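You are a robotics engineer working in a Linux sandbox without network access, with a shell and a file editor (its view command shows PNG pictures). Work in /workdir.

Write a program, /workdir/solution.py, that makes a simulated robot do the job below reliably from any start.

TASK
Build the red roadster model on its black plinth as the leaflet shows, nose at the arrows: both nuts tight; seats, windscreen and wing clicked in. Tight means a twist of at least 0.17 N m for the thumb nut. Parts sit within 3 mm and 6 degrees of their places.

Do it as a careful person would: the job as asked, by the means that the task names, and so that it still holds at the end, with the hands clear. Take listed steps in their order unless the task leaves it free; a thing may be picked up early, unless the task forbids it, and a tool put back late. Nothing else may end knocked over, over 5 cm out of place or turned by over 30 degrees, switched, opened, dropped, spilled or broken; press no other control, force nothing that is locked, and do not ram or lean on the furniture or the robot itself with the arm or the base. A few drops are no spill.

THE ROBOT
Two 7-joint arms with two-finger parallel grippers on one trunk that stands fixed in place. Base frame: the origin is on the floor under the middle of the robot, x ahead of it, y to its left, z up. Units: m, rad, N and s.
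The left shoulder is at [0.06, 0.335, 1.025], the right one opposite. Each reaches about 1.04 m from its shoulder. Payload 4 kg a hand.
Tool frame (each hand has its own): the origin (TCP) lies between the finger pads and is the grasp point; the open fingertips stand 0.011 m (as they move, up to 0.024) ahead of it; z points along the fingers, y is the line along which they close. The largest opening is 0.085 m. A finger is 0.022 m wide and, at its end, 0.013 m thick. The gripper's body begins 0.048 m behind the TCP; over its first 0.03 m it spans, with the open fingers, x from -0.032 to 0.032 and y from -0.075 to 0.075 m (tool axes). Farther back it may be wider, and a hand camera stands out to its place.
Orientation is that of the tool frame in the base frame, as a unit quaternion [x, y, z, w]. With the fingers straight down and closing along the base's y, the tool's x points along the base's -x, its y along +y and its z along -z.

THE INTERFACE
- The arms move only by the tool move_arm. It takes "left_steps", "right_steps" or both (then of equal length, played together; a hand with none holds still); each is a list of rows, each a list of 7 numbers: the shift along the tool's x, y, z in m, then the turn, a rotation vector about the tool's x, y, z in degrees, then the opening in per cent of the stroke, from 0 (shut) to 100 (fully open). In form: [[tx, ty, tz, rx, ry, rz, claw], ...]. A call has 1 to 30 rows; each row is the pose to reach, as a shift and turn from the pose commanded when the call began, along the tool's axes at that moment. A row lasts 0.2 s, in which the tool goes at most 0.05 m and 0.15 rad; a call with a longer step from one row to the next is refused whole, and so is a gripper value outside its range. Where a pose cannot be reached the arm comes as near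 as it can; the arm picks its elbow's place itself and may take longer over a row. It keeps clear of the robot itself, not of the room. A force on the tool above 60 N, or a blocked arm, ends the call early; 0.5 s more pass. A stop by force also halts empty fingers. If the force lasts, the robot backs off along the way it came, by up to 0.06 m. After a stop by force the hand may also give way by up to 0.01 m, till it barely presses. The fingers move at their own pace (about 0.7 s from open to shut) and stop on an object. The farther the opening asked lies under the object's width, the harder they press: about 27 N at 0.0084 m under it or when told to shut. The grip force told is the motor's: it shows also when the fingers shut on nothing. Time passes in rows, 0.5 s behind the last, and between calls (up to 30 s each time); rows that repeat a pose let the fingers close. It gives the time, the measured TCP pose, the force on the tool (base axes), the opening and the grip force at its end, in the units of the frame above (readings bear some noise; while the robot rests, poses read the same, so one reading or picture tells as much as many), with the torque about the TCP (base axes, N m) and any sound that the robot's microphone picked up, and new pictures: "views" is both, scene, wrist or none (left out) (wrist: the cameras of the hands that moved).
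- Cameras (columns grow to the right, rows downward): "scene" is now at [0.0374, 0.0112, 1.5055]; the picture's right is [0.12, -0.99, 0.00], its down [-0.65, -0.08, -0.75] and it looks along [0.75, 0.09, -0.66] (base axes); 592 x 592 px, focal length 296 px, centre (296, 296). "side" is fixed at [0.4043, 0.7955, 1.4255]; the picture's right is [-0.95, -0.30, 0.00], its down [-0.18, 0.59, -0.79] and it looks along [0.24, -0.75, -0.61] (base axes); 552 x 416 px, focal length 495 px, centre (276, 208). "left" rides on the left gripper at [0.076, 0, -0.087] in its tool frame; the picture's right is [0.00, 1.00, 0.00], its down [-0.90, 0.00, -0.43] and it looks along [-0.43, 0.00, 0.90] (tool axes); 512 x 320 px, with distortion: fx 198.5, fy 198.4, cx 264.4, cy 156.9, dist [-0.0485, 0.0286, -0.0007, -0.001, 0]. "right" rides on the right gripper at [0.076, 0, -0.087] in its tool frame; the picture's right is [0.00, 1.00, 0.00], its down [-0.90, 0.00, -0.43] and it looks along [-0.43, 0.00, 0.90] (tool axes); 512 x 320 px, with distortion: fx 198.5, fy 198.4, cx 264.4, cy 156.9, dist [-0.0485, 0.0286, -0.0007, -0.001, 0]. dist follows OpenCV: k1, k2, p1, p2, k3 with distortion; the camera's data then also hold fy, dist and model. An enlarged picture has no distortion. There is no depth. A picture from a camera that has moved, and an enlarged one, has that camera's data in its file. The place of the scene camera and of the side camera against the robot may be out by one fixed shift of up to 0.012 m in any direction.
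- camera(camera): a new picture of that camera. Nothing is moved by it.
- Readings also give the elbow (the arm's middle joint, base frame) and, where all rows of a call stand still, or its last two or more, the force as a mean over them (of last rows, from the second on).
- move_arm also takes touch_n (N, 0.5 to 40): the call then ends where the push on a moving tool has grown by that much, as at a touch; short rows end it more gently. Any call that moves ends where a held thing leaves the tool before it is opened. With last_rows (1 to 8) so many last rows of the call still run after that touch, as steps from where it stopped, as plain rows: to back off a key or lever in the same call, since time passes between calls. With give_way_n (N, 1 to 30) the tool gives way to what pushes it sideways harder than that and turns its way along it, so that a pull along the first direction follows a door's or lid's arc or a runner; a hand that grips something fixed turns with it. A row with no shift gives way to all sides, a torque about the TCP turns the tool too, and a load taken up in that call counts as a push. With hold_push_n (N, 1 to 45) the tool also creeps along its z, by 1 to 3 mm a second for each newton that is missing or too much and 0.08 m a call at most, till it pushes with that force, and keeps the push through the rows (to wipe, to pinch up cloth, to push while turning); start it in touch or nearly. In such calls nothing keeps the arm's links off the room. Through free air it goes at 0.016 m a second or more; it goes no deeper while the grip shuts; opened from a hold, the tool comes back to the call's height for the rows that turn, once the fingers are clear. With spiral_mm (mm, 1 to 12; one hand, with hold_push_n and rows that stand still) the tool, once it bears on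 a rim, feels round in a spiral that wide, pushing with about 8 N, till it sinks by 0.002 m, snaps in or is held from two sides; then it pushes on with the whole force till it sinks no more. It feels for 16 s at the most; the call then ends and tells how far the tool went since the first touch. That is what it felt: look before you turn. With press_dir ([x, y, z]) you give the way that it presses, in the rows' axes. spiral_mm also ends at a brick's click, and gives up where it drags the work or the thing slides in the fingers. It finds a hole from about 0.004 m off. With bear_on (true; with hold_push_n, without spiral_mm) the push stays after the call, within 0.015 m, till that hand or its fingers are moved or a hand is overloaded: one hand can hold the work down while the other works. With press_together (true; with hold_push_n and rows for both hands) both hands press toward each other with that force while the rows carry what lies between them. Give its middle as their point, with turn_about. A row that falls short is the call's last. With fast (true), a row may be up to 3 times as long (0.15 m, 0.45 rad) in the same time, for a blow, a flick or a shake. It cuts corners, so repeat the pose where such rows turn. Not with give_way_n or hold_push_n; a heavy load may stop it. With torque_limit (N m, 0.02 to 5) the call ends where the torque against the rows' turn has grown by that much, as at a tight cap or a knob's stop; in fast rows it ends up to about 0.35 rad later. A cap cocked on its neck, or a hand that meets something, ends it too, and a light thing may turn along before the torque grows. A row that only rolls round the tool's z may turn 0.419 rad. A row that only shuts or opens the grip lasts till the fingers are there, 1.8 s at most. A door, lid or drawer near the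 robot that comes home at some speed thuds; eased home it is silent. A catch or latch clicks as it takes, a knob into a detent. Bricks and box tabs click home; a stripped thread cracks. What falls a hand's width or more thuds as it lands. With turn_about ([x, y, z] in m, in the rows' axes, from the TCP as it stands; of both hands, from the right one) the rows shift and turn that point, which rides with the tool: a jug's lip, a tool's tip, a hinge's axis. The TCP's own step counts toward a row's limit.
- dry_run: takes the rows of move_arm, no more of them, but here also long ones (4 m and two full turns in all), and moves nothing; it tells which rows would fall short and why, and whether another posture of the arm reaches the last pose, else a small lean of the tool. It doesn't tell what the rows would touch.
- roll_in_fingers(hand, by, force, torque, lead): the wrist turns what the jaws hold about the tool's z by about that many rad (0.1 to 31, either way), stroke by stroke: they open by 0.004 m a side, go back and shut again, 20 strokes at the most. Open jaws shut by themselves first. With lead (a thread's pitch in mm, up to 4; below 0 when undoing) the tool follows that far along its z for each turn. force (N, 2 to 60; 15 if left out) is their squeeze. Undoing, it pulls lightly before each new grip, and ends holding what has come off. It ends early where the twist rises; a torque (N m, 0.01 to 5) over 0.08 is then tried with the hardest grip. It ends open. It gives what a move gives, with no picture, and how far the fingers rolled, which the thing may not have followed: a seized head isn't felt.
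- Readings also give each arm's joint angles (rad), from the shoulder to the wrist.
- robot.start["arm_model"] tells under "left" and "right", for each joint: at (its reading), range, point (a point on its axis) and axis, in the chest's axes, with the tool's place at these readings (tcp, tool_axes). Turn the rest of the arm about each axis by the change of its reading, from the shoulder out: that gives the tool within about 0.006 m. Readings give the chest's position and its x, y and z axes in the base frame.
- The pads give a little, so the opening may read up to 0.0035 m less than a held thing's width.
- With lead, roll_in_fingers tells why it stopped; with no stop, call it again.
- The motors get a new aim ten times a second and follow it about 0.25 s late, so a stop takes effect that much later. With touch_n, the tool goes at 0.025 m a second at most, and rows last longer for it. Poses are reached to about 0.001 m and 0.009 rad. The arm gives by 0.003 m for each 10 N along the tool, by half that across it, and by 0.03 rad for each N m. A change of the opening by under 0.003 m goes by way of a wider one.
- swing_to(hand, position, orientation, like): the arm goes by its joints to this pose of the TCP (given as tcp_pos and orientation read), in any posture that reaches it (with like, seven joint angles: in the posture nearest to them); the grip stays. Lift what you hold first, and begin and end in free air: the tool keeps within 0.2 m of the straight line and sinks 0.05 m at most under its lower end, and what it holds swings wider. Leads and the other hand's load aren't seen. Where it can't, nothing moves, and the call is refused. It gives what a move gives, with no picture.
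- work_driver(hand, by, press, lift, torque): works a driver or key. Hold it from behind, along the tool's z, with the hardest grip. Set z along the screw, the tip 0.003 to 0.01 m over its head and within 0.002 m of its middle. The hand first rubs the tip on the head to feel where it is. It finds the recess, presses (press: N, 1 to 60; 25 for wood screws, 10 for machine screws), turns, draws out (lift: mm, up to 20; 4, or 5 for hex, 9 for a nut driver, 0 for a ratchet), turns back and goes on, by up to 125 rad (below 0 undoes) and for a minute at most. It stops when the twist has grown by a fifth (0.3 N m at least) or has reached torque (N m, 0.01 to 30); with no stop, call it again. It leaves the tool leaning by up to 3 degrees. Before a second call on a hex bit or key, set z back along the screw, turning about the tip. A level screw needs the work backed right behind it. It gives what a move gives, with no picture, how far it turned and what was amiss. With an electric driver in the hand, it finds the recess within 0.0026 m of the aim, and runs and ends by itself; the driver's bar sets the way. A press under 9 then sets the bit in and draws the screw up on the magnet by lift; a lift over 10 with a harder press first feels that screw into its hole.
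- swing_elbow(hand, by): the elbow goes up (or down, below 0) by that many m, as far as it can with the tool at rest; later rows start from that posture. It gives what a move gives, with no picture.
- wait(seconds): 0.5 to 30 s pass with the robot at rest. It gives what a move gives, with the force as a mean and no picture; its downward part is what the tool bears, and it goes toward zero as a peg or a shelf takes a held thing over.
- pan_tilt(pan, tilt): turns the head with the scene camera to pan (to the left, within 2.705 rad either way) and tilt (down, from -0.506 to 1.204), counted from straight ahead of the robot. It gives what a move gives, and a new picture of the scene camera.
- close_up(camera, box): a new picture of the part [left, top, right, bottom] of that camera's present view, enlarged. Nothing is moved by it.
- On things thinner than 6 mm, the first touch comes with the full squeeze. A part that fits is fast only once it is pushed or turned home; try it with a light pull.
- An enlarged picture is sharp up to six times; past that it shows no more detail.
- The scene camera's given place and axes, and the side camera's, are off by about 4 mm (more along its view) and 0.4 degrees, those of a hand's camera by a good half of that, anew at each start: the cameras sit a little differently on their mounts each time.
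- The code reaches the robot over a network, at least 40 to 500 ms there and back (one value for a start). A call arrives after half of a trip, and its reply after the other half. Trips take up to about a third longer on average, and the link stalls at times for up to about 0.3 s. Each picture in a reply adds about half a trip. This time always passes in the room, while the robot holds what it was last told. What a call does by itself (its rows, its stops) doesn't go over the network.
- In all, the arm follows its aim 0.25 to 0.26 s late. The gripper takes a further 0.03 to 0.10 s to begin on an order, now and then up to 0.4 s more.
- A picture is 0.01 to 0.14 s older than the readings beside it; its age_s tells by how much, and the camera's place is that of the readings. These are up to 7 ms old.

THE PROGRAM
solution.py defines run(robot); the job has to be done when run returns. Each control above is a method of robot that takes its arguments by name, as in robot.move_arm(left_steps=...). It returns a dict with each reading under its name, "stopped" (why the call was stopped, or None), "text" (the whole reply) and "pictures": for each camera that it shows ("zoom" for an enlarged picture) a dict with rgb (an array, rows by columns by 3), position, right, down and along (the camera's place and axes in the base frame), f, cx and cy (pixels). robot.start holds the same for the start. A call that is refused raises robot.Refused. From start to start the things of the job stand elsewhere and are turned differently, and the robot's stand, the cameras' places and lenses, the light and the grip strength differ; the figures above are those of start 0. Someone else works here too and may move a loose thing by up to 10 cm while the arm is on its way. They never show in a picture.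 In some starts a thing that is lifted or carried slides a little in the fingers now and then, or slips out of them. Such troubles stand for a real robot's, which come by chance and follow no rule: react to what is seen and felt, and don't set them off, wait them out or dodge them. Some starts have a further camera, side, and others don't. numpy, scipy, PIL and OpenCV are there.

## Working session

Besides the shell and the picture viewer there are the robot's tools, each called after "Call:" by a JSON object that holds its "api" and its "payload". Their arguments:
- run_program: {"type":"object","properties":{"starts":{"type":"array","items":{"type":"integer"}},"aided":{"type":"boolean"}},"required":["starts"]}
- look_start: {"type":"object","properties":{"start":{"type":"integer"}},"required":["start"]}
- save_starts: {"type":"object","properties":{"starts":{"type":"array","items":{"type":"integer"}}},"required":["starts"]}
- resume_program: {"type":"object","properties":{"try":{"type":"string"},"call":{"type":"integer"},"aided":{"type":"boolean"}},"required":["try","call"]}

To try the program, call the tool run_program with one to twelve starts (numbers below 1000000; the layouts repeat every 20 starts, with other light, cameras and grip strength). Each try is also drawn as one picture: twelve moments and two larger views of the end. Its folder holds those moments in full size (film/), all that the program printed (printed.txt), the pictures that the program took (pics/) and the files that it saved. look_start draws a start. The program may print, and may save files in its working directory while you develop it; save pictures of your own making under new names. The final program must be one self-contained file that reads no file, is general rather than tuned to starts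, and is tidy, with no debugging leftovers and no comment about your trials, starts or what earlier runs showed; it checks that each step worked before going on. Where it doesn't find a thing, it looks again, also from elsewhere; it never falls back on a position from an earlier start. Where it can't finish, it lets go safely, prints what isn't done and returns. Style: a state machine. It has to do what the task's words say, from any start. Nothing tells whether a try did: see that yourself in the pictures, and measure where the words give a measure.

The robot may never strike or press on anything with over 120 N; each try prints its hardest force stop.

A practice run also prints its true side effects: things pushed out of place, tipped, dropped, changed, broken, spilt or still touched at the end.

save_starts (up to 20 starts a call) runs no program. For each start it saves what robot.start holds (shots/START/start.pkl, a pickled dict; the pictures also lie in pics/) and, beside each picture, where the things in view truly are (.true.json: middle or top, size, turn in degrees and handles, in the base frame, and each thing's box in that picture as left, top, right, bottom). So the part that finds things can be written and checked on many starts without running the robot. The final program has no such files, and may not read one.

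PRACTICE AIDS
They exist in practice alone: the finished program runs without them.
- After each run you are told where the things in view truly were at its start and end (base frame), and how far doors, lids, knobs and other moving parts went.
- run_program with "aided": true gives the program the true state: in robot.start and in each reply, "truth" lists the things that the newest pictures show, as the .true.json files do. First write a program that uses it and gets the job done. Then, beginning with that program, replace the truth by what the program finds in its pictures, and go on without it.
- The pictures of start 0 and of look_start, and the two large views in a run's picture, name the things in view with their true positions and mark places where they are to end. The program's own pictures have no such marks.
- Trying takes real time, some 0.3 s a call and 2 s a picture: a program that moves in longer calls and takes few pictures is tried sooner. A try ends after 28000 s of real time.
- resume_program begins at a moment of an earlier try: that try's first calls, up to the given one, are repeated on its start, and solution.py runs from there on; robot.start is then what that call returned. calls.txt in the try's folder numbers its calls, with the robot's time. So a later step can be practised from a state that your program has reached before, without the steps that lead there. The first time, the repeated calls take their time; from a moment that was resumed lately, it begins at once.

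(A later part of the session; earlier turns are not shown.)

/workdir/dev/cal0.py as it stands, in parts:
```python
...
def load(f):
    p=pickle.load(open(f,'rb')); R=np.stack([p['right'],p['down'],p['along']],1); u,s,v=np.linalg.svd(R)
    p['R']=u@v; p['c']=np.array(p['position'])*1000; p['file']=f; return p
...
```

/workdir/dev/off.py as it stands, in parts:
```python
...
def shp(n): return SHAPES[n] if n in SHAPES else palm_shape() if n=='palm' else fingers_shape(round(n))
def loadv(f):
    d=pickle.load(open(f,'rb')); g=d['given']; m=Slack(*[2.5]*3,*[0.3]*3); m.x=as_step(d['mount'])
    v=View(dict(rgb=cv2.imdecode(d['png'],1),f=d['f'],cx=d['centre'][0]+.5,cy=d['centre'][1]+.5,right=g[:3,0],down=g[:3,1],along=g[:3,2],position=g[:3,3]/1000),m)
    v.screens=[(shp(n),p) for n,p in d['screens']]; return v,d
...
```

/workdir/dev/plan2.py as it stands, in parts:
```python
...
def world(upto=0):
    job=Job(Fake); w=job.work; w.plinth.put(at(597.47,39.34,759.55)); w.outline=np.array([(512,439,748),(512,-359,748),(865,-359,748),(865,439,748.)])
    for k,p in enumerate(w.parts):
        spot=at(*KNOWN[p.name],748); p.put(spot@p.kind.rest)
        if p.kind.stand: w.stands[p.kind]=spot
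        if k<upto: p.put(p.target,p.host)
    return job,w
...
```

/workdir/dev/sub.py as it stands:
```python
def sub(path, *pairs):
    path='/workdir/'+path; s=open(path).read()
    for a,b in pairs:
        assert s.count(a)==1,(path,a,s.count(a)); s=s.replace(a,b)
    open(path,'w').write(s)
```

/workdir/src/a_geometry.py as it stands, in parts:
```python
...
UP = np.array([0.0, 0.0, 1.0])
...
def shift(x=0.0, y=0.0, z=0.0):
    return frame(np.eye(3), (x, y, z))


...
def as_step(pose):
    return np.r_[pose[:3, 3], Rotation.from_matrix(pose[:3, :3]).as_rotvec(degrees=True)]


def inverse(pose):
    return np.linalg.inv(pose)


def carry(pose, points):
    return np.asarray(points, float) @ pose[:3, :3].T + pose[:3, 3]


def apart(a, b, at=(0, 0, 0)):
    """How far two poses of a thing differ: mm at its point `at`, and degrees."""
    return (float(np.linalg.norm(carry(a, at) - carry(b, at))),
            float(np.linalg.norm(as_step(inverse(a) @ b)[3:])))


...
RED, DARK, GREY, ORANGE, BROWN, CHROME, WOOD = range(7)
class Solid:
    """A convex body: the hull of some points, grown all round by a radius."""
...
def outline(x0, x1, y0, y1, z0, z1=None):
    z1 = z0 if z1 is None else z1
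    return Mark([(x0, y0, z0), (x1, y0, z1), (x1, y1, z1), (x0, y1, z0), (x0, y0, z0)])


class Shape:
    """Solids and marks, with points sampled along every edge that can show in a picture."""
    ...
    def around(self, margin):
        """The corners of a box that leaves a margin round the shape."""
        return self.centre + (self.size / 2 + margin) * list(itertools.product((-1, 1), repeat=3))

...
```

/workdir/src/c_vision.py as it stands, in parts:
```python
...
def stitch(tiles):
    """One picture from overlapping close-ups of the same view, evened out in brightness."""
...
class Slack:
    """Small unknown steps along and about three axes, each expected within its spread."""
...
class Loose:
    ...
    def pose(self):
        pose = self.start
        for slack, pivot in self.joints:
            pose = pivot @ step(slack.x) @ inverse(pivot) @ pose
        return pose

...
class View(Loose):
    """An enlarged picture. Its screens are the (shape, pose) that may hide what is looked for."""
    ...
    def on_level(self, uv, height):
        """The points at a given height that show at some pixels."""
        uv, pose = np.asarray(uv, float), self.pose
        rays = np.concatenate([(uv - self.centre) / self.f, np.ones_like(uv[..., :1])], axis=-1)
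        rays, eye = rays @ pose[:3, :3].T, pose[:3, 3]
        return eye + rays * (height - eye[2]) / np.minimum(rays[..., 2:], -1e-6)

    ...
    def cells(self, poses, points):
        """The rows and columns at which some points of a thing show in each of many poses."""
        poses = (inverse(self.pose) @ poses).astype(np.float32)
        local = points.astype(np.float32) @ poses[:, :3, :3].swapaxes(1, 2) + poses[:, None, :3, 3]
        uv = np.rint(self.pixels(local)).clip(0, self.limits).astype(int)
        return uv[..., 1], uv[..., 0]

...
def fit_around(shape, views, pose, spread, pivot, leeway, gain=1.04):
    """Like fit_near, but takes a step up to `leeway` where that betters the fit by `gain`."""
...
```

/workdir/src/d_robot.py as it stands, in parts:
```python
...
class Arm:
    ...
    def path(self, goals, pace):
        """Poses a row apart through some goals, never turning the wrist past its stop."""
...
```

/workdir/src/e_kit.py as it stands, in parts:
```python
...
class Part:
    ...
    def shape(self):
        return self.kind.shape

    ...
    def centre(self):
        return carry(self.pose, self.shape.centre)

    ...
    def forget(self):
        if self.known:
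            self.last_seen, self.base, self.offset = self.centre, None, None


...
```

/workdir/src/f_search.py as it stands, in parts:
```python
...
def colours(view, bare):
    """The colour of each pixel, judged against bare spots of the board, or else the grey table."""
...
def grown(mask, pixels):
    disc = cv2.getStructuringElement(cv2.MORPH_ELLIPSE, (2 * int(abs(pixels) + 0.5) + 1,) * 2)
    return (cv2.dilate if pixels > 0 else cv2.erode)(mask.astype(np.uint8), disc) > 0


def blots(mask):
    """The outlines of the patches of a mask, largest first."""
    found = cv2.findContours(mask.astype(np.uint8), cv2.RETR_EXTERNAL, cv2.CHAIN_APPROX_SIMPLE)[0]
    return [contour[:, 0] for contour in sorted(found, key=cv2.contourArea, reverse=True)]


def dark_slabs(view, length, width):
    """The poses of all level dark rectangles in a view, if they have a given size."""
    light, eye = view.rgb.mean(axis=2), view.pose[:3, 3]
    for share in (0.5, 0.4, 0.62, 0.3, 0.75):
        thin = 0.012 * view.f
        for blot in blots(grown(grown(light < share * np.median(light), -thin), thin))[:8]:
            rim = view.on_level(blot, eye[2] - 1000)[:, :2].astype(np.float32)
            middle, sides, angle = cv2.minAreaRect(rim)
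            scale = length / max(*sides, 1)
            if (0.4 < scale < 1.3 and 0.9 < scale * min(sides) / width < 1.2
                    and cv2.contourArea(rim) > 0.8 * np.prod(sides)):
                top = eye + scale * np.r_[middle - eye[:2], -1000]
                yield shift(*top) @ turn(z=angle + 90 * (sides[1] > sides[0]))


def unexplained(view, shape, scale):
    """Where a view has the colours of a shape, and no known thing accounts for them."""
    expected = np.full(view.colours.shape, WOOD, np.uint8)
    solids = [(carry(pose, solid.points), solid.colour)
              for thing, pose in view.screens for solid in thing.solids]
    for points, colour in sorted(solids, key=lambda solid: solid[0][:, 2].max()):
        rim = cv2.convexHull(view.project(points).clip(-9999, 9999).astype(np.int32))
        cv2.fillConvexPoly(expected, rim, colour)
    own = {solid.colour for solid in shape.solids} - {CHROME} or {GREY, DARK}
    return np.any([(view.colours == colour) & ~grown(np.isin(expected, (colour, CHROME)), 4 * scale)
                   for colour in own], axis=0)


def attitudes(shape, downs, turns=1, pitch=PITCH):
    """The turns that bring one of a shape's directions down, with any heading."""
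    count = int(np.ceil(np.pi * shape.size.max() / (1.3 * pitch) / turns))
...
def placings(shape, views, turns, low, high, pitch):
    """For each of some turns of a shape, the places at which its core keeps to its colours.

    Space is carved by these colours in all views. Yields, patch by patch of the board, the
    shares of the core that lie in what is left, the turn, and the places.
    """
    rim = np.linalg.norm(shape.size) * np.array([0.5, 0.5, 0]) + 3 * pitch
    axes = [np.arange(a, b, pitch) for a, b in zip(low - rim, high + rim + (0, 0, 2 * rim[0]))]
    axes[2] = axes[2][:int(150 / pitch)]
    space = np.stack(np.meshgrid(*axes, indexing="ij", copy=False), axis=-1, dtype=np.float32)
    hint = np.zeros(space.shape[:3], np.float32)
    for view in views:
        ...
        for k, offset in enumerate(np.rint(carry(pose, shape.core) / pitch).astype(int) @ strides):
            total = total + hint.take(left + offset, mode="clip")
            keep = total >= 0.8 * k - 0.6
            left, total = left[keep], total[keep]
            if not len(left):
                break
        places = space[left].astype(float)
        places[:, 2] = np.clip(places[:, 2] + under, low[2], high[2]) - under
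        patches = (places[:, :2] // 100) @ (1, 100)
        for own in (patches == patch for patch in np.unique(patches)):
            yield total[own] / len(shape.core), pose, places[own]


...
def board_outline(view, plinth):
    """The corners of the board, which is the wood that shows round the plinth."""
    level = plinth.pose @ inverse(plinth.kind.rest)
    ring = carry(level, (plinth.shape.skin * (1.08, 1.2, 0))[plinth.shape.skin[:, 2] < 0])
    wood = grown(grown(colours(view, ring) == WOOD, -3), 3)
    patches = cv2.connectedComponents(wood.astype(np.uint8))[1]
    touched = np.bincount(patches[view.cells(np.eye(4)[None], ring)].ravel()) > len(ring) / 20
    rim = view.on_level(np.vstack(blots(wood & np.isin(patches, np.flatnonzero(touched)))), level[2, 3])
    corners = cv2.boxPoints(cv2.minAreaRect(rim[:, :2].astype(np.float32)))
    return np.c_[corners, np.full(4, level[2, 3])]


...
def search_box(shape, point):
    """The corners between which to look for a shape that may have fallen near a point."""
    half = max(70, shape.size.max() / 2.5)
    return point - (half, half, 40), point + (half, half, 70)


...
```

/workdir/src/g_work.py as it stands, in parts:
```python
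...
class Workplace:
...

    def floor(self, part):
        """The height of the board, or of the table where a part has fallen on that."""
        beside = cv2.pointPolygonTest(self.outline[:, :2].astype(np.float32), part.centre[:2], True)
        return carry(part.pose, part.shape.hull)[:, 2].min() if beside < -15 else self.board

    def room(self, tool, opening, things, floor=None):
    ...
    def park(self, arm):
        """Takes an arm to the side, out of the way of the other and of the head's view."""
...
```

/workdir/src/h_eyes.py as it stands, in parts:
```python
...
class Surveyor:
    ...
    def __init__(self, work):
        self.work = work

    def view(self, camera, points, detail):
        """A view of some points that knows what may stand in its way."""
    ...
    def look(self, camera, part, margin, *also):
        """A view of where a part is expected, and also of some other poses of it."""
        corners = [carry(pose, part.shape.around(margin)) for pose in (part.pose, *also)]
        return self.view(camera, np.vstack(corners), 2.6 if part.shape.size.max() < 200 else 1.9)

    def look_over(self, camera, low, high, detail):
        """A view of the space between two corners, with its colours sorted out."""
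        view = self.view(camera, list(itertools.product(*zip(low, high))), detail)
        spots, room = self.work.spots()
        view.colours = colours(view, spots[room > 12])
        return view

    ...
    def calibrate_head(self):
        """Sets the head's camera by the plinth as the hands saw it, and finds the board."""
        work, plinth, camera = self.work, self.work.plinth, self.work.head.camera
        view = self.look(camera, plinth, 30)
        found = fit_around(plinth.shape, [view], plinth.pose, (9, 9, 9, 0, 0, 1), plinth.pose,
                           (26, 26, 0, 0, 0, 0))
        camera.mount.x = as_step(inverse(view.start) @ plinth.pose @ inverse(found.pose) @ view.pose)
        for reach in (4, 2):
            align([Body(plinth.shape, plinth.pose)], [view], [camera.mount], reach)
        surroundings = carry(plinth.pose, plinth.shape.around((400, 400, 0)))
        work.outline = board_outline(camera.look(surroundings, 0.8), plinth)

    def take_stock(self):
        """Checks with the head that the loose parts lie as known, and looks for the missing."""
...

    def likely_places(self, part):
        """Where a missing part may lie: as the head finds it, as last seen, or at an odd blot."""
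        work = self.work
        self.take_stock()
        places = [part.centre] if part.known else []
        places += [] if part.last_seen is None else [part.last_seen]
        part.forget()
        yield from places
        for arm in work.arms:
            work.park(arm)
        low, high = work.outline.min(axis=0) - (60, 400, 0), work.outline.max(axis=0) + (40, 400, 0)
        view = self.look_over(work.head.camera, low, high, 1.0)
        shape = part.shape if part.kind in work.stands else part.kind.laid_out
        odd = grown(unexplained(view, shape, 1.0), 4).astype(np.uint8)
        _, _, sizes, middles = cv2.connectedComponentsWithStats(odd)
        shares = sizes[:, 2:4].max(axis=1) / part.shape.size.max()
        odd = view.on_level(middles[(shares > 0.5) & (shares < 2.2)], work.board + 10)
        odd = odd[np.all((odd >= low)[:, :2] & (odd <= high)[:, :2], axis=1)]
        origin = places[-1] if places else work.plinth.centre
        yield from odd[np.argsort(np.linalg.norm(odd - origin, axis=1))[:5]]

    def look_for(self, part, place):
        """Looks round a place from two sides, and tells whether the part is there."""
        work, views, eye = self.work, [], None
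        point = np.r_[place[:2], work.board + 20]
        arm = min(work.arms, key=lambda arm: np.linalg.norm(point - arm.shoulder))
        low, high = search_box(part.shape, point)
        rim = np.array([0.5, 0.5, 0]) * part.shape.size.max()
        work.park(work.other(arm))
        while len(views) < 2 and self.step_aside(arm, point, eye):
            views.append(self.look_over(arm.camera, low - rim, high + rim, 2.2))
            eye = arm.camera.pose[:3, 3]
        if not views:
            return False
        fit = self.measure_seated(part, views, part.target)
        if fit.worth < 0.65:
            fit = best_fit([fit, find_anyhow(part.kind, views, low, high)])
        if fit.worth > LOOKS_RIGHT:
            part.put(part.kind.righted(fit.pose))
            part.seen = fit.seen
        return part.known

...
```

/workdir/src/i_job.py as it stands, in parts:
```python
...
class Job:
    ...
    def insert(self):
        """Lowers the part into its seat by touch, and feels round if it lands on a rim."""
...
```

View /tmp/o.png

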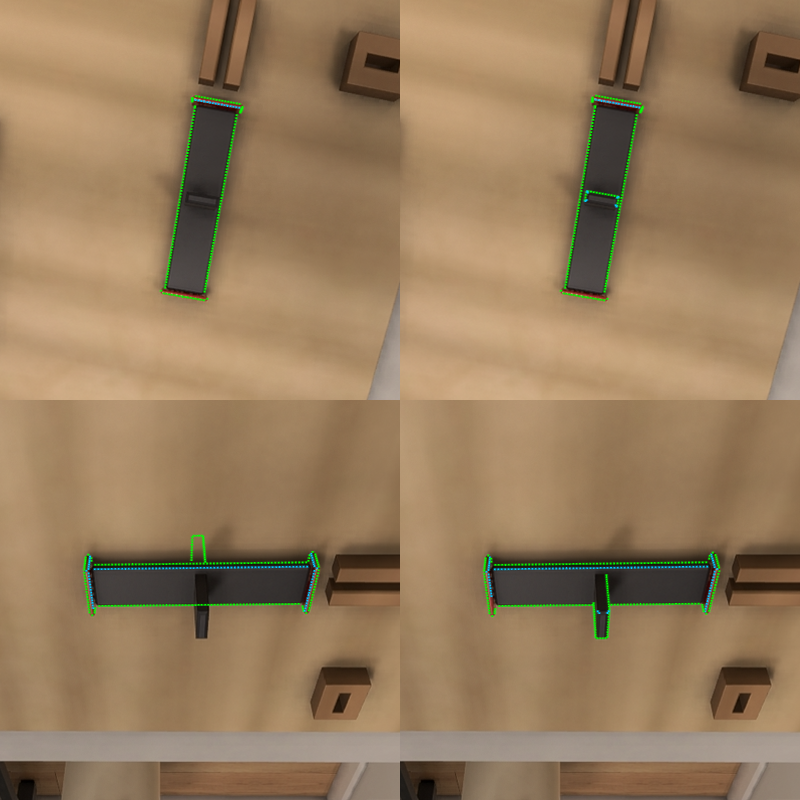

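```bash
cd /workdir; cat > /tmp/t13.py <<'EOF'
import sys,json; sys.path.insert(0,'/workdir/dev')
from plan2 import *
d='runs/018_start202/pics/'
for f in sorted(glob.glob(d+'*_zoom.json'))[:400]:
    j=json.load(open(f)); 
    if j['position'][2]>1.4: print(f[len(d):len(d)+3], round(j['f']), round(j['cx']), round(j['cy']), end=' | ')
print(j.keys())
EOF
python3 /tmp/t13.py | cut -c1-2500; grep -n "^ > " runs/018_start202/log.txt | head -40
```

```text
005 1687 670 84 | 006 1687 114 84 | 057 1704 664 91 | 058 1687 108 93 | 059 844 885 327 | 060 844 885 -230 | 061 844 329 327 | 062 844 329 -230 | 063 844 -227 327 | 064 844 -227 -230 | 066 1576 938 176 | 067 1576 385 176 | 069 1576 -168 176 | 078 1576 938 176 | 079 1576 385 176 | 080 1576 -168 176 | 123 1576 938 176 | 124 1576 385 176 | 125 1576 -168 176 | 218 1576 938 176 | 219 1576 385 176 | 220 1576 -168 176 | 236 1160 1196 169 | 237 1160 637 169 | 238 1160 82 169 | 239 1160 -477 169 | 318 1576 938 176 | 319 1576 385 176 | 320 1576 -168 176 | 335 1160 1196 169 | 336 1160 637 169 | 337 1160 82 169 | 338 1160 -477 169 | 416 1576 938 176 | 417 1576 385 176 | 418 1576 -168 176 | 435 1160 1196 169 | 436 1160 637 169 | 437 1160 82 169 | 438 1160 -477 169 | 514 1576 938 176 | 515 1576 385 176 | 516 1576 -168 176 | 531 1160 1196 169 | 532 1160 637 169 | 533 1160 82 169 | 534 1160 -477 169 | dict_keys(['position', 'right', 'down', 'along', 'f', 'cx', 'cy', 'age_s'])
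1: > survey #0 0s 2s real
20: > approach #56 0s 216s real
25: > recover #61 0s 242s real
27: > search #61 0s 242s real
36: > approach #85 0s 427s real
40: > pick #90 0s 446s real
45: > bring #94 242s 453s real
51: > recover #97 248s 456s real
57: > search #101 255s 458s real
66: > approach #125 0s 1719s real
70: > pick #130 0s 1732s real
76: > bring #135 335s 1745s real
82: > insert #145 0s 1779s real
89: > release #151 390s 1810s real
97: > check #160 413s 1846s real
104: > approach #168 0s 1868s real
108: > pick #174 0s 1885s real
114: > bring #179 464s 1897s real
120: > recover #182 473s 1904s real
126: > search #186 483s 1911s real
158: > recover #278 0s 2791s real
160: > search #278 0s 2791s real
193: > recover #371 0s 3612s real
195: > search #371 0s 3612s real
228: > recover #464 0s 4471s real
230: > search #464 0s 4471s real
263: > recover #560 0s 5468s real
265: > search #560 0s 5468s real
299: > recover #650 0s 6598s real
301: > search #650 0s 6598s real
336: > recover #741 0s 7722s real
338: > search #741 0s 7722s real
371: > recover #830 0s 8703s real
373: > search #830 0s 8703s real
406: > give_up #920 0s 9689s real
```

```bash
cd /workdir; cat > /tmp/t14.py <<'EOF'
import sys,json; sys.path.insert(0,'/workdir/dev')
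from plan2 import *
def tiles(d,ns):
    out=[]
    for n in ns:
        j=json.load(open(d+'%03d_zoom.json'%n)); j['rgb']=cv2.imread(d+'%03d_zoom.png'%n)[...,::-1]; out.append(j)
    return View(stitch(out),Slack(1,1,1,1,1,1))
if __name__=='__main__':
    d='runs/018_start202/pics/'
    a=tiles(d,range(59,65)); b=tiles(d,range(236,240)); print(a.rgb.shape,b.rgb.shape)
    cv2.imwrite('/tmp/o.png',np.vstack([cv2.resize(v.rgb[...,::-1].clip(0,255).astype(np.uint8),(1300,int(1300*v.rgb.shape[0]/v.rgb.shape[1])),interpolation=cv2.INTER_AREA) for v in (a,b)]))
EOF
python3 /tmp/t14.py
```

```text
(1150, 1705, 3) (592, 2266, 3)
```

View /tmp/o.png

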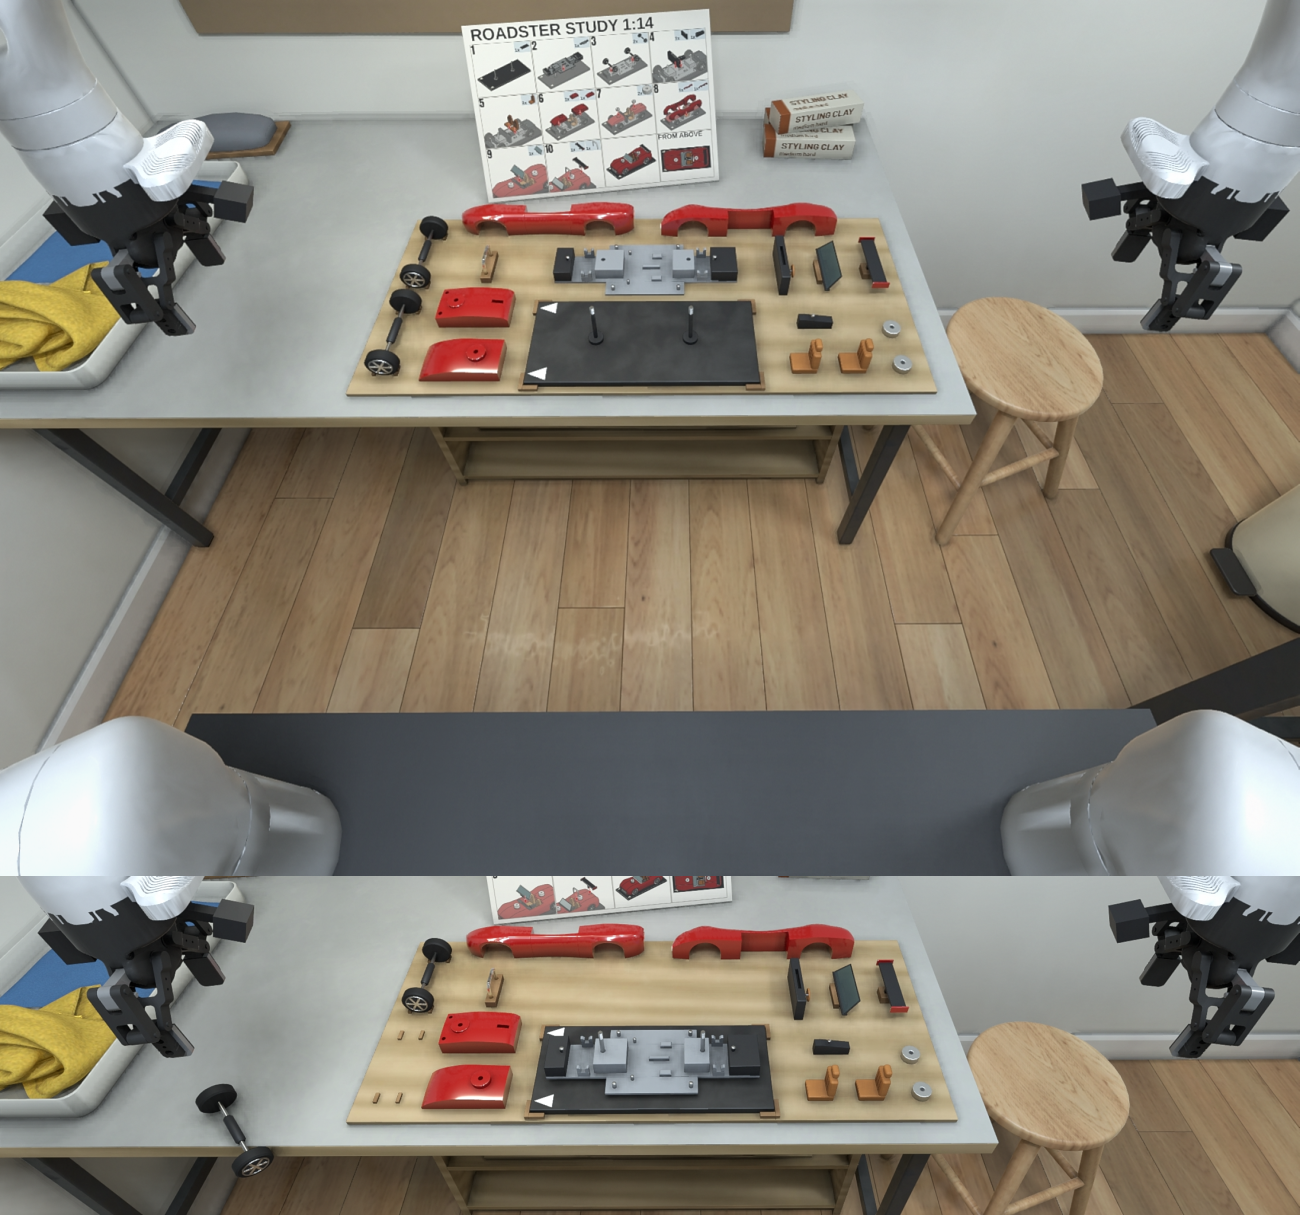

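```bash
cd /workdir; grep -n "def box" -A12 src/a_geometry.py; grep -n "^def \|^class " src/a_geometry.py src/b_parts.tpl; grep -n "outline" src/*
```

```text
109:def box(x0, x1, y0, y1, z0, z1, colour, radius=0.0):
110-    spans = [(min(a, b) + radius, max(a, b) - radius) for a, b in ((x0, x1), (y0, y1), (z0, z1))]
111-    return Solid(list(itertools.product(*spans)), colour, radius)
112-
113-
114-def circle(centre, radius, axis=2, n=24):
115-    angles = np.linspace(0, 2 * np.pi, n + 1)
116-    points = np.tile(np.array(centre, float), (n + 1, 1))
117-    points[:, axis - 2] += radius * np.cos(angles)
118-    points[:, axis - 1] += radius * np.sin(angles)
119-    return points
120-
121-
src/a_geometry.py:30:def unit(v):
src/a_geometry.py:35:def frame(axes, origin):
src/a_geometry.py:41:def shift(x=0.0, y=0.0, z=0.0):
src/a_geometry.py:45:def turn(x=0.0, y=0.0, z=0.0):
src/a_geometry.py:50:def step(six):
src/a_geometry.py:55:def as_step(pose):
src/a_geometry.py:59:def inverse(pose):
src/a_geometry.py:63:def carry(pose, points):
src/a_geometry.py:67:def apart(a, b, at=(0, 0, 0)):
src/a_geometry.py:73:def heading(v):
src/a_geometry.py:84:class Solid:
src/a_geometry.py:102:class Mark:
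src/a_geometry.py:109:def box(x0, x1, y0, y1, z0, z1, colour, radius=0.0):
src/a_geometry.py:114:def circle(centre, radius, axis=2, n=24):
src/a_geometry.py:122:def lathe(centre, axis, rings, colour, n=24):
src/a_geometry.py:128:def loft(sections, colour):
src/a_geometry.py:132:def tube(path, radius, colour):
src/a_geometry.py:144:def outline(x0, x1, y0, y1, z0, z1=None):
src/a_geometry.py:149:class Shape:
src/a_geometry.py:260:def clearance(one, pose, other, other_pose, enough=10.0):
src/a_geometry.py:274:def overlap(one, pose, other, other_pose, error):
src/a_geometry.py:282:class Edges:
src/b_parts.tpl:7:def plinth_shape():
src/b_parts.tpl:21:def pin(x, y, z0, z1, radius):
src/b_parts.tpl:25:def rib(x0, x1, y0, y1, top):
src/b_parts.tpl:30:def pan_shape():
src/b_parts.tpl:54:def wheels_shape():
src/b_parts.tpl:65:def dashboard_shape():
src/b_parts.tpl:74:def console_shape():
src/b_parts.tpl:82:def seat_shape():
src/b_parts.tpl:89:def panel(profile, width, crown):
src/b_parts.tpl:96:def bonnet_shape():
src/b_parts.tpl:104:def deck_shape():
src/b_parts.tpl:115:def nut_shape():
src/b_parts.tpl:121:def flank_shape(side):
src/b_parts.tpl:156:def tab(half, width, z0, z1):
src/b_parts.tpl:162:def windscreen_shape():
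src/b_parts.tpl:175:def wing_shape():
src/b_parts.tpl:184:def hoop_shape():
src/b_parts.tpl:193:def hoop_stand_shape():
src/b_parts.tpl:199:def windscreen_stand_shape():
src/b_parts.tpl:204:def wing_stand_shape():
src/b_parts.tpl:209:def fingertip(opening):
src/b_parts.tpl:215:def fingers_shape(opening):
src/b_parts.tpl:228:def palm_shape():
src/a_geometry.py:144:def outline(x0, x1, y0, y1, z0, z1=None):
src/b_parts.tpl:70:    return Shape(solids, [outline(-gap, gap, -slot, slot, top),
src/b_parts.tpl:109:    marks = [Mark(circle((x, 0, top), $3.4)), outline($-41.56, $-24.97, -slot, slot, $24.98, $27.3)]
src/f_search.py:36:    """The outlines of the patches of a mask, largest first."""
src/f_search.py:158:def board_outline(view, plinth):
src/g_work.py:48:        self.stands, self.outline = {}, None
src/g_work.py:71:        corner, sides = self.outline[0], self.outline[[1, 3]] - self.outline[0]
src/g_work.py:80:        beside = cv2.pointPolygonTest(self.outline[:, :2].astype(np.float32), part.centre[:2], True)
src/h_eyes.py:108:        work.outline = board_outline(camera.look(surroundings, 0.8), plinth)
src/h_eyes.py:115:        low, high = work.outline.min(axis=0), work.outline.max(axis=0)
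src/h_eyes.py:146:        low, high = work.outline.min(axis=0) - (60, 400, 0), work.outline.max(axis=0) + (40, 400, 0)
```

```bash
cd /workdir; python3 - <<'EOF'
import json,glob
for s in (0,5,11):
    fs=glob.glob(f'shots/{s}/**/*scene*.true.json',recursive=True)
    j=json.load(open(fs[0])); j=j if isinstance(j,list) else j.get('things',j)
    for t in j:
        if not any(k in t['name'] for k in ('seat','nut','flank','wheel','wing','hoop','deck','bonnet','console','dash','winds','pan')): print(s,{k:v for k,v in t.items() if k!='box'})
EOF
```

```text
(no output)
```

```bash
cd /workdir; ls shots/0 shots/0/pics; python3 -c "
import json,glob
f=glob.glob('shots/0/**/*scene*true*',recursive=True); print(f); j=json.load(open(f[0])); print(str(j)[:1500])"
```

```text
shots/0:
pics
start.pkl

shots/0/pics:
000_left.json
000_left.png
000_left.true.json
000_right.json
000_right.png
000_right.true.json
000_scene.json
000_scene.png
000_scene.true.json
000_side.json
000_side.png
000_side.true.json
['shots/0/pics/000_scene.true.json']
{'time_s': 0.0, 'things': [{'name': 'model floor pan', 'centre': [0.743, 0.04, 0.764], 'size': [0.286, 0.108, 0.032], 'yaw': -90.0, 'tilt': 0, 'foot_top_z': [0.748, 0.78], 'box': [274, 315, 356, 342]}, {'name': 'model wheel set', 'centre': [0.606, 0.394, 0.77], 'size': [0.044, 0.124, 0.044], 'yaw': -90.0, 'tilt': 3, 'foot_top_z': [0.747, 0.793], 'box': [183, 326, 211, 365]}, {'name': 'model wheel set', 'centre': [0.766, 0.394, 0.77], 'size': [0.044, 0.124, 0.044], 'yaw': -90.0, 'tilt': 3, 'foot_top_z': [0.747, 0.793], 'box': [202, 301, 221, 327]}, {'name': 'model centre console', 'centre': [0.629, -0.21, 0.761], 'size': [0.05, 0.012, 0.026], 'yaw': -90.0, 'tilt': 0, 'foot_top_z': [0.748, 0.774], 'box': [382, 356, 400, 365]}, {'name': 'model dashboard',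 'centre': [0.733, -0.176, 0.769], 'size': [0.021, 0.091, 0.043], 'yaw': -90.0, 'tilt': 0, 'foot_top_z': [0.748, 0.791], 'box': [372, 318, 383, 347]}, {'name': 'model bonnet', 'centre': [0.563, 0.29, 0.763], 'size': [0.11, 0.056, 0.03], 'yaw': -90.0, 'tilt': 0, 'foot_top_z': [0.748, 0.778], 'box': [206, 351, 246, 373]}, {'name': 'model rear deck', 'centre': [0.656, 0.29, 0.763], 'size': [0.104, 0.056, 0.03], 'yaw': -90.0, 'tilt': 0, 'foot_top_z': [0.748, 0.778], 'box': [216, 329, 252, 349]}, {'name': 'left model flank', 'centre': [0.836, 0.208, 0.773], 'size': [0.29, 0.037, 0.05], 'yaw': -90.0, 'tilt': 0, 'foot_top_z': [0.748, 0.798], 'box': [263, 295, 309, 311]}, {'name': 'right model flank', 'centre': [0.838, -0.128, 0.773], '
```

```bash
cd /workdir; python3 - <<'EOF'
import sys; sys.path.insert(0,'/workdir/dev')
from sub import sub
s=open('src/h_eyes.py').read()
a=s.index('    def likely_places'); b=s.index('    def look_for')
s=s[:a]+'''    def likely_places(self, part):
        """Where a missing part may lie: as the head finds it, at a new blot, or as last seen."""
        work = self.work
        self.take_stock()
        origin = work.plinth.centre if part.last_seen is None else part.last_seen
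        if part.known:
            part.forget()
            yield part.last_seen
        for arm in work.arms:
            work.park(arm)
        view = self.look_over(work.head.camera, *self.surroundings, 0.8)
        shape = part.shape if part.kind in work.stands else part.kind.laid_out
        odd = unexplained(view, shape, 0.8) & changed(view, self.first_view)
        places = view.on_level(patches(odd, 0.08 * shape.size.max()), work.board + 10)
        places = sorted((place for place in places if work.near_board(place)),
                        key=lambda place: np.linalg.norm(place - origin))[:4]
        near = sum(np.linalg.norm((place - origin)[:2]) < 120 for place in places)
        yield from places[:near] + [origin] + places[near:]

'''+s[b:]
open('src/h_eyes.py','w').write(s)
sub('src/h_eyes.py',
('''        self.work = work

    def view(''','''        self.work, self.surroundings, self.first_view = work, None, None

    def view('''),
('''        surroundings = carry(plinth.pose, plinth.shape.around((400, 400, 0)))
        work.outline = board_outline(camera.look(surroundings, 0.8), plinth)
''','''        self.surroundings = plinth.centre - (250, 750, 50), plinth.centre + (500, 750, 0)
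        self.first_view = camera.look(list(itertools.product(*zip(*self.surroundings))), 0.8)
        work.outline = board_outline(self.first_view, plinth)
'''),
('''            eye = arm.camera.pose[:3, 3]
        if not views:''','''            views[-1].screens.append(work.slab())
            eye = arm.camera.pose[:3, 3]
        if not views:'''))
sub('src/g_work.py',
('''    def floor(self, part):
        """The height of the board, or of the table where a part has fallen on that."""
        beside = cv2.pointPolygonTest(self.outline[:, :2].astype(np.float32), part.centre[:2], True)
        return carry(part.pose, part.shape.hull)[:, 2].min() if beside < -15 else self.board
''','''    def slab(self):
        """The board as a shape with its pose, a little smaller than it is seen."""
        top = 0.96 * self.outline + 0.04 * self.outline.mean(axis=0) - 2 * UP
        return Shape([Solid(np.vstack([top, top - 60 * UP]), WOOD)], spacing=10), shift()

    def beside_board(self, point):
        """How far a point lies outside the board's outline."""
        return -cv2.pointPolygonTest(self.outline[:, :2].astype(np.float32), point[:2], True)

    def floor(self, part):
        """The height of the board, or of the table where a part has fallen on that."""
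        fallen = self.beside_board(part.centre) > 15
        return carry(part.pose, part.shape.hull)[:, 2].min() if fallen else self.board
'''))
sub('src/h_eyes.py',('if work.near_board(place))','if work.beside_board(place) < 300)'))
sub('src/f_search.py',
('point - (half, half, 40)','point - (half, half, 55)'),
('''def dark_slabs(''','''def patches(mask, gap):
    """The middles of the patches of a mask, whose pixels may lie some way apart."""
    count, numbers = cv2.connectedComponents(grown(mask, gap).astype(np.uint8))
    rows, columns = np.nonzero(mask)
    owners = numbers[rows, columns]
    middles = [(columns[own].mean(), rows[own].mean())
               for own in (owners == number for number in range(1, count)) if own.sum() > 40]
    return np.reshape(middles, (-1, 2))


def changed(view, before):
    """Where a view differs from an earlier one of the same camera, in the same window."""
    now, then = (np.log(cv2.GaussianBlur(each.rgb.astype(np.float32), (0, 0), 1.5) + 15)
                 for each in (view, before))
    return abs(now - then - np.median(now - then, axis=(0, 1))).max(axis=2) > 0.2


def dark_slabs('''),
('''        patches = (places[:, :2] // 100) @ (1, 100)
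        for own in (patches == patch for patch in np.unique(patches)):''','''        squares = (places[:, :2] // 100) @ (1, 100)
        for own in (squares == square for square in np.unique(squares)):'''),
('Yields, patch by patch of the board','Yields, square by square of the board'),
('''    patches = cv2.connectedComponents(wood.astype(np.uint8))[1]
    touched = np.bincount(patches[view.cells(np.eye(4)[None], ring)].ravel()) > len(ring) / 20
    rim = view.on_level(np.vstack(blots(wood & np.isin(patches, np.flatnonzero(touched)))), level[2, 3])
''','''    numbers = cv2.connectedComponents(wood.astype(np.uint8))[1]
    touched = np.bincount(numbers[view.cells(np.eye(4)[None], ring)].ravel()) > len(ring) / 20
    board = wood & np.isin(numbers, np.flatnonzero(touched))
    rim = view.on_level(np.vstack(blots(board)), level[2, 3])
'''))
EOF
cat > /tmp/t15.py <<'EOF'
import sys,json; sys.path.insert(0,'/workdir/dev'); sys.path.insert(0,'/tmp')
from t14 import *
d='runs/018_start202/pics/'
a=tiles(d,range(59,65)); b=tiles(d,range(236,240))
# bring the earlier view into the later one's window
M=np.c_[b.f/a.f*np.eye(2), b.centre-b.f/a.f*a.centre]; a.rgb=cv2.warpAffine(a.rgb,M,b.rgb.shape[1::-1],borderMode=cv2.BORDER_REPLICATE)
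job,w=world(1); w.parts[1].forget(); print(w.plinth.centre)
dd=pickle.load(open(glob.glob('runs/018_start202/f020*_0.pkl')[0],'rb')); b.screens=[(shp(n),p) for n,p in dd['screens'] if isinstance(n,str) and n!='palm']
spots,room=w.spots(); b.colours=colours(b,spots[room>12]); sh=w.parts[1].shape
ch=changed(b,a); un=unexplained(b,sh,1.0); print(b.on_level(patches(ch&un,10),758))
cv2.imwrite('/tmp/o.png',cv2.resize(np.dstack([ch&un,ch,un]).astype(np.uint8)*255,None,fx=.6,fy=.6,interpolation=cv2.INTER_AREA))
EOF
python3 /tmp/t15.py
```

```text
[597.47  39.34 789.26]
[[ 790.62  856.12  758.  ]
 [ 777.59 -826.78  758.  ]
 [ 598.4   -31.77  758.  ]
 [ 629.11  136.91  758.  ]
 [ 589.64  106.83  758.  ]
 [ 610.58   34.38  758.  ]
 [ 577.71   27.27  758.  ]
 [ 499.74  579.95  758.  ]
 [ 453.68    0.43  758.  ]
 [ 453.31  220.85  758.  ]]
```

View /tmp/o.png

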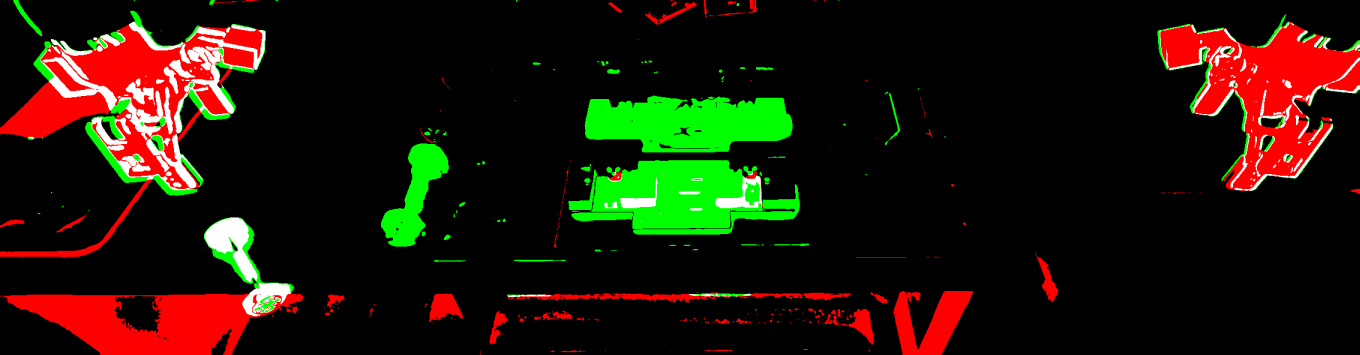

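```bash
cd /workdir; python3 - <<'EOF'
import sys; sys.path.insert(0,'/workdir/dev')
from sub import sub
sub('src/f_search.py',
('''def unexplained(view, shape, scale):
    """Where a view has the colours of a shape, and no known thing accounts for them."""
    expected = np.full(view.colours.shape, WOOD, np.uint8)
''','''def expected_colours(view):
    """The colours that the known things would give a view, on a ground of wood."""
    expected = np.full(view.colours.shape, WOOD, np.uint8)
'''),
('''        cv2.fillConvexPoly(expected, rim, colour)
''','''        cv2.fillConvexPoly(expected, rim, colour)
    return expected


def unexplained(view, shape, scale):
    """Where a view has the colours of a shape, and no known thing accounts for them."""
    expected = expected_colours(view)
'''),
('''    """The middles of the patches of a mask, whose pixels may lie some way apart."""
    count, numbers = cv2.connectedComponents(grown(mask, gap).astype(np.uint8))
    rows, columns = np.nonzero(mask)
    owners = numbers[rows, columns]
    middles = [(columns[own].mean(), rows[own].mean())
               for own in (owners == number for number in range(1, count)) if own.sum() > 40]
    return np.reshape(middles, (-1, 2))
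''','''    """The middles of the patches of a mask, largest first; a patch may have gaps."""
    numbers = cv2.connectedComponents((grown(mask, gap / 2)).astype(np.uint8))[1][mask]
    pixels, areas = np.argwhere(mask)[:, ::-1], np.bincount(numbers)
    return np.reshape([pixels[numbers == number].mean(axis=0)
                       for number in np.argsort(-areas) if areas[number] > 30], (-1, 2))
'''))
sub('src/f_search.py',('(grown(mask, gap / 2)).astype','grown(mask, gap / 2).astype'))
sub('src/h_eyes.py',
('''        odd = unexplained(view, shape, 0.8) & changed(view, self.first_view)
        places = view.on_level(patches(odd, 0.08 * shape.size.max()), work.board + 10)
        places = sorted((place for place in places if work.beside_board(place) < 300),
                        key=lambda place: np.linalg.norm(place - origin))[:4]
        near = sum(np.linalg.norm((place - origin)[:2]) < 120 for place in places)
        yield from places[:near] + [origin] + places[near:]
''','''        odd = unexplained(view, shape, 0.8) & changed(view, self.first_view)
        odd &= ~grown(expected_colours(view) != WOOD, 5)
        places = view.on_level(patches(odd, shape.size.max() / 6), work.board + 10)
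        places = [place for place in places if work.beside_board(place) < 300][:3]
        near = any(np.linalg.norm((place - origin)[:2]) < 120 for place in places[:1])
        yield from places[:near] + [origin] + places[near:]
'''))
sub('src/f_search.py',('''    return abs(now - then - np.median(now - then, axis=(0, 1))).max(axis=2) > 0.2''',
'''    differs = abs(now - then - np.median(now - then, axis=(0, 1))).max(axis=2) > 0.2
    return grown(grown(differs, -1), 1)'''))
EOF
sed -i 's/^ch=changed.*/ch=changed(b,a); un=unexplained(b,sh,1.0)\&~grown(expected_colours(b)!=WOOD,5); print(b.on_level(patches(ch\&un,20),758))/' /tmp/t15.py; python3 /tmp/t15.py; python3 -c "
l=[1,2,3]; import numpy as np
print(type(any(np.float64(1)<2 for _ in l)), l[:True])"
```

```text
[597.47  39.34 789.26]
[[ 790.47  856.04  758.  ]
 [ 500.13  580.31  758.  ]
 [ 768.09 -817.89  758.  ]
 [ 922.45 -973.84  758.  ]
 [ 453.63   -0.55  758.  ]
 [ 453.33  223.03  758.  ]]
<class 'bool'> [1]
```

```bash
cd /workdir; grep -n "right_flank\|right flank" runs/018_start203/log.txt | cut -c1-150 | head -30; cat > /tmp/t16.py <<'EOF'
import sys; sys.path.insert(0,'/workdir/dev')
from off import *
import time
for f in sorted(glob.glob('runs/018_start203/f11*_right_flank_bring_0.pkl')):
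    vs=[loadv(f.replace('_0.pkl','_%d.pkl'%k)) for k in (0,1)]; d=vs[0][1]; views=[v for v,_ in vs]
    if 'leeway' not in d: continue
    sh=shp(d['shape']); pose=d['prior']; out=[]
    for k in range(3):
        t0=time.time(); fit=fit_around(sh,views,pose,d['spread'],d['pivot'],d['leeway']); pose=fit.pose
        print(f[-34:],k,'%.2f'%fit.worth,as_step(inverse(d['pivot'])@pose@inverse(d['prior'])@d['pivot']),'%.1fs'%(time.time()-t0))
    t0=time.time(); fit=fit_around(sh,views,d['prior'],d['spread'],d['pivot'],(30,0,20,0,25,0))
    print('   wide %.2f'%fit.worth,as_step(inverse(d['pivot'])@fit.pose@inverse(d['prior'])@d['pivot']),'%.1fs'%(time.time()-t0))
EOF
python3 /tmp/t16.py
```

```text
654:== right flank -> APPROACH 3185s real
659:  f113_right_flank_approach right flank 0.74/453 moved [-0.64 -0.32 -0.41  0.05  0.17  0.01]
660:  f114_right_flank_approach right flank 0.38/342 moved [ 8.89 -0.3  -0.18 -0.33 -0.29 -0.61]
669:  f115_right_flank_bring right flank 0.31/650 moved [-2.58 -0.08 14.75  1.94 -1.03 -0.7 ]
670:right flank: it can't be made out in the fingers
677:  f116_right_flank_bring right flank 0.31/753 moved [-2.33 -1.27 13.24 -0.8  -2.32  0.15]
678:right flank: it can't be made out in the fingers
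685:  f117_right_flank_bring right flank 0.30/740 moved [-1.69 -1.1  13.46 -0.77 -2.37  0.09]
686:right flank: it can't be made out in the fingers
693:  f118_right_flank_bring right flank 0.32/651 moved [-2.77 -0.12 14.55  1.4  -1.58 -0.53]
694:right flank: it can't be made out in the fingers
704:== right flank -> SEARCH 3457s real
707:  stock: missing ['right flank'] changed []
710:  f119_right_flank_search right flank 0.39/329 moved [ 1.08  0.24 -0.18 -0.12 -0.95 -0.22]
711:  f120_right_flank_search right flank 0.73/768 moved [ 547.57 -254.16  749.68    1.95   -2.86   89.84]
712:== right flank -> APPROACH 3540s real
716:  f121_right_flank_approach right flank 0.75/317 moved [-0.3  -0.1   0.47 -0.11  0.35  0.02]
717:  f122_right_flank_approach right flank 0.26/335 moved [-2.57  5.28 -0.02  0.03  0.08 -0.54]
726:  f123_right_flank_bring right flank 0.72/701 moved [ 0.3  -2.01  0.94 -3.74  0.12  0.62]
727:  f124_right_flank_bring right flank 0.72/702 moved [ 0.27 -0.37  0.14 -0.06 -0.08  0.05]
736:  f125_right_flank_release right flank 0.65/434 moved [-0.16  0.1  -0.17 -0.71  0.5  -0.36]
737:  f126_right_flank_release right flank 0.66/437 moved [ 0.42  0.27  0.71  0.08  0.01 -0.06]
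744:  f127_right_flank_check right flank 0.70/584 moved [-2.96 -0.76 -1.55 -1.85  0.33 -0.42]
745:  f128_right_flank_check right flank 0.71/594 moved [ 1.03  0.36  0.75 -0.04  0.02  0.01]
747:== right flank -> CHOOSE 3793s real
952:    whole car ['plinth 0.80/587', 'floor pan 0.00/0', 'front wheel set 0.79/56', 'rear wheel set 0.69/56', 'dashboard 0.83/389', 'centre console 0
rt203/f115_right_flank_bring_0.pkl 0 0.30 [-2.52 -0.08 14.75  1.96 -0.99 -0.73] 2.3s
rt203/f115_right_flank_bring_0.pkl 1 0.32 [-2.12 -0.31 14.72  2.62 -0.76 -0.77] 1.3s
rt203/f115_right_flank_bring_0.pkl 2 0.33 [-2.04 -0.34 14.75  2.88 -0.67 -0.76] 1.2s
   wide 0.31 [-2.74  0.05 16.14  3.06 -1.37 -0.51] 1.4s
rt203/f116_right_flank_bring_0.pkl 0 0.30 [-2.33 -1.27 13.23 -0.79 -2.32  0.15] 1.9s
rt203/f116_right_flank_bring_0.pkl 1 0.33 [-2.53 -1.77 12.48 -1.37 -2.64  0.59] 1.5s
rt203/f116_right_flank_bring_0.pkl 2 0.33 [-2.56 -1.72 12.33 -1.83 -2.69  0.56] 1.7s
   wide 0.28 [-2.94 -1.01 15.89 -0.61 -0.71  0.03] 1.9s
rt203/f117_right_flank_bring_0.pkl 0 0.29 [-1.73 -1.11 13.38 -0.77 -2.33  0.09] 1.9s
rt203/f117_right_flank_bring_0.pkl 1 0.32 [-2.   -1.74 12.64 -1.32 -2.79  0.61] 1.4s
rt203/f117_right_flank_bring_0.pkl 2 0.32 [-2.06 -1.71 12.27 -1.75 -3.    0.66] 1.4s
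   wide 0.29 [-1.85 -1.16 13.26 -0.81 -2.32  0.17] 1.5s
rt203/f118_right_flank_bring_0.pkl 0 0.31 [-2.78 -0.05 14.6   1.56 -1.54 -0.54] 2.0s
rt203/f118_right_flank_bring_0.pkl 1 0.34 [-1.6  -0.53 14.29  2.99 -0.98 -0.53] 1.2s
rt203/f118_right_flank_bring_0.pkl 2 0.37 [-1.27 -1.52 13.92  4.64 -0.88 -0.06] 1.3s
   wide 0.31 [-3.14 -0.04 14.7   1.45 -1.64 -0.48] 1.8s
```

```bash
cd /workdir; sed -n 660,670p runs/018_start203/log.txt | cut -c1-220; python3 - <<'EOF'
import cv2,numpy as np
ims=[cv2.imread(f'runs/018_start203/f115_right_flank_bring_{k}.jpg') for k in (0,1)]
ims=[cv2.resize(i,(1000,int(1000*i.shape[0]/i.shape[1])),interpolation=cv2.INTER_AREA) for i in ims]
cv2.imwrite('/tmp/o.png',np.vstack(ims)); print([i.shape for i in ims])
EOF
```

```text
  f114_right_flank_approach right flank 0.38/342 moved [ 8.89 -0.3  -0.18 -0.33 -0.29 -0.61]
 > pick #649 0s 3198s real
   .#650 r  [ 822.8 -136.4  842.4] F [0.  0.1 0.2] M [-0.05, -0.02, 0.0] open 28.1  J[12, 67, -9, 34, 8, 62, 73]
    #651 r touch_n=6 [ 838.1 -132.3  788.8] F [ 0.7 -0.3  0.1] M [-0.03, 0.01, 0.01] open 28.1  
    #652 r  [ 839.4 -132.2  794. ] F [-0.1 -0.6  5.1] M [-0.03, 0.04, -0.01] open 13.0  
    #653 r touch_n=20 [ 838.5 -132.2  813.8] F [ 0.   0.5 -1.3] M [0.01, -0.01, 0.01] open 11.2  
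 > bring #653 2057s 3211s real
   .#654 r  [651.6  37.  879.6] F [ 0.5  0.1 -1.7] M [0.0, -0.01, 0.0] open 11.2  J[28, 59, -10, 42, 7, 74, 56]
   .#655 l  [484.6 199.7 928.7] F [-0.3  0.4  0.4] M [0.0, -0.01, 0.0] open 85.2  J[42, 18, 47, 125, -62, 37, 9]
  f115_right_flank_bring right flank 0.31/650 moved [-2.58 -0.08 14.75  1.94 -1.03 -0.7 ]
right flank: it can't be made out in the fingers
[(636, 1000, 3), (630, 1000, 3)]
```

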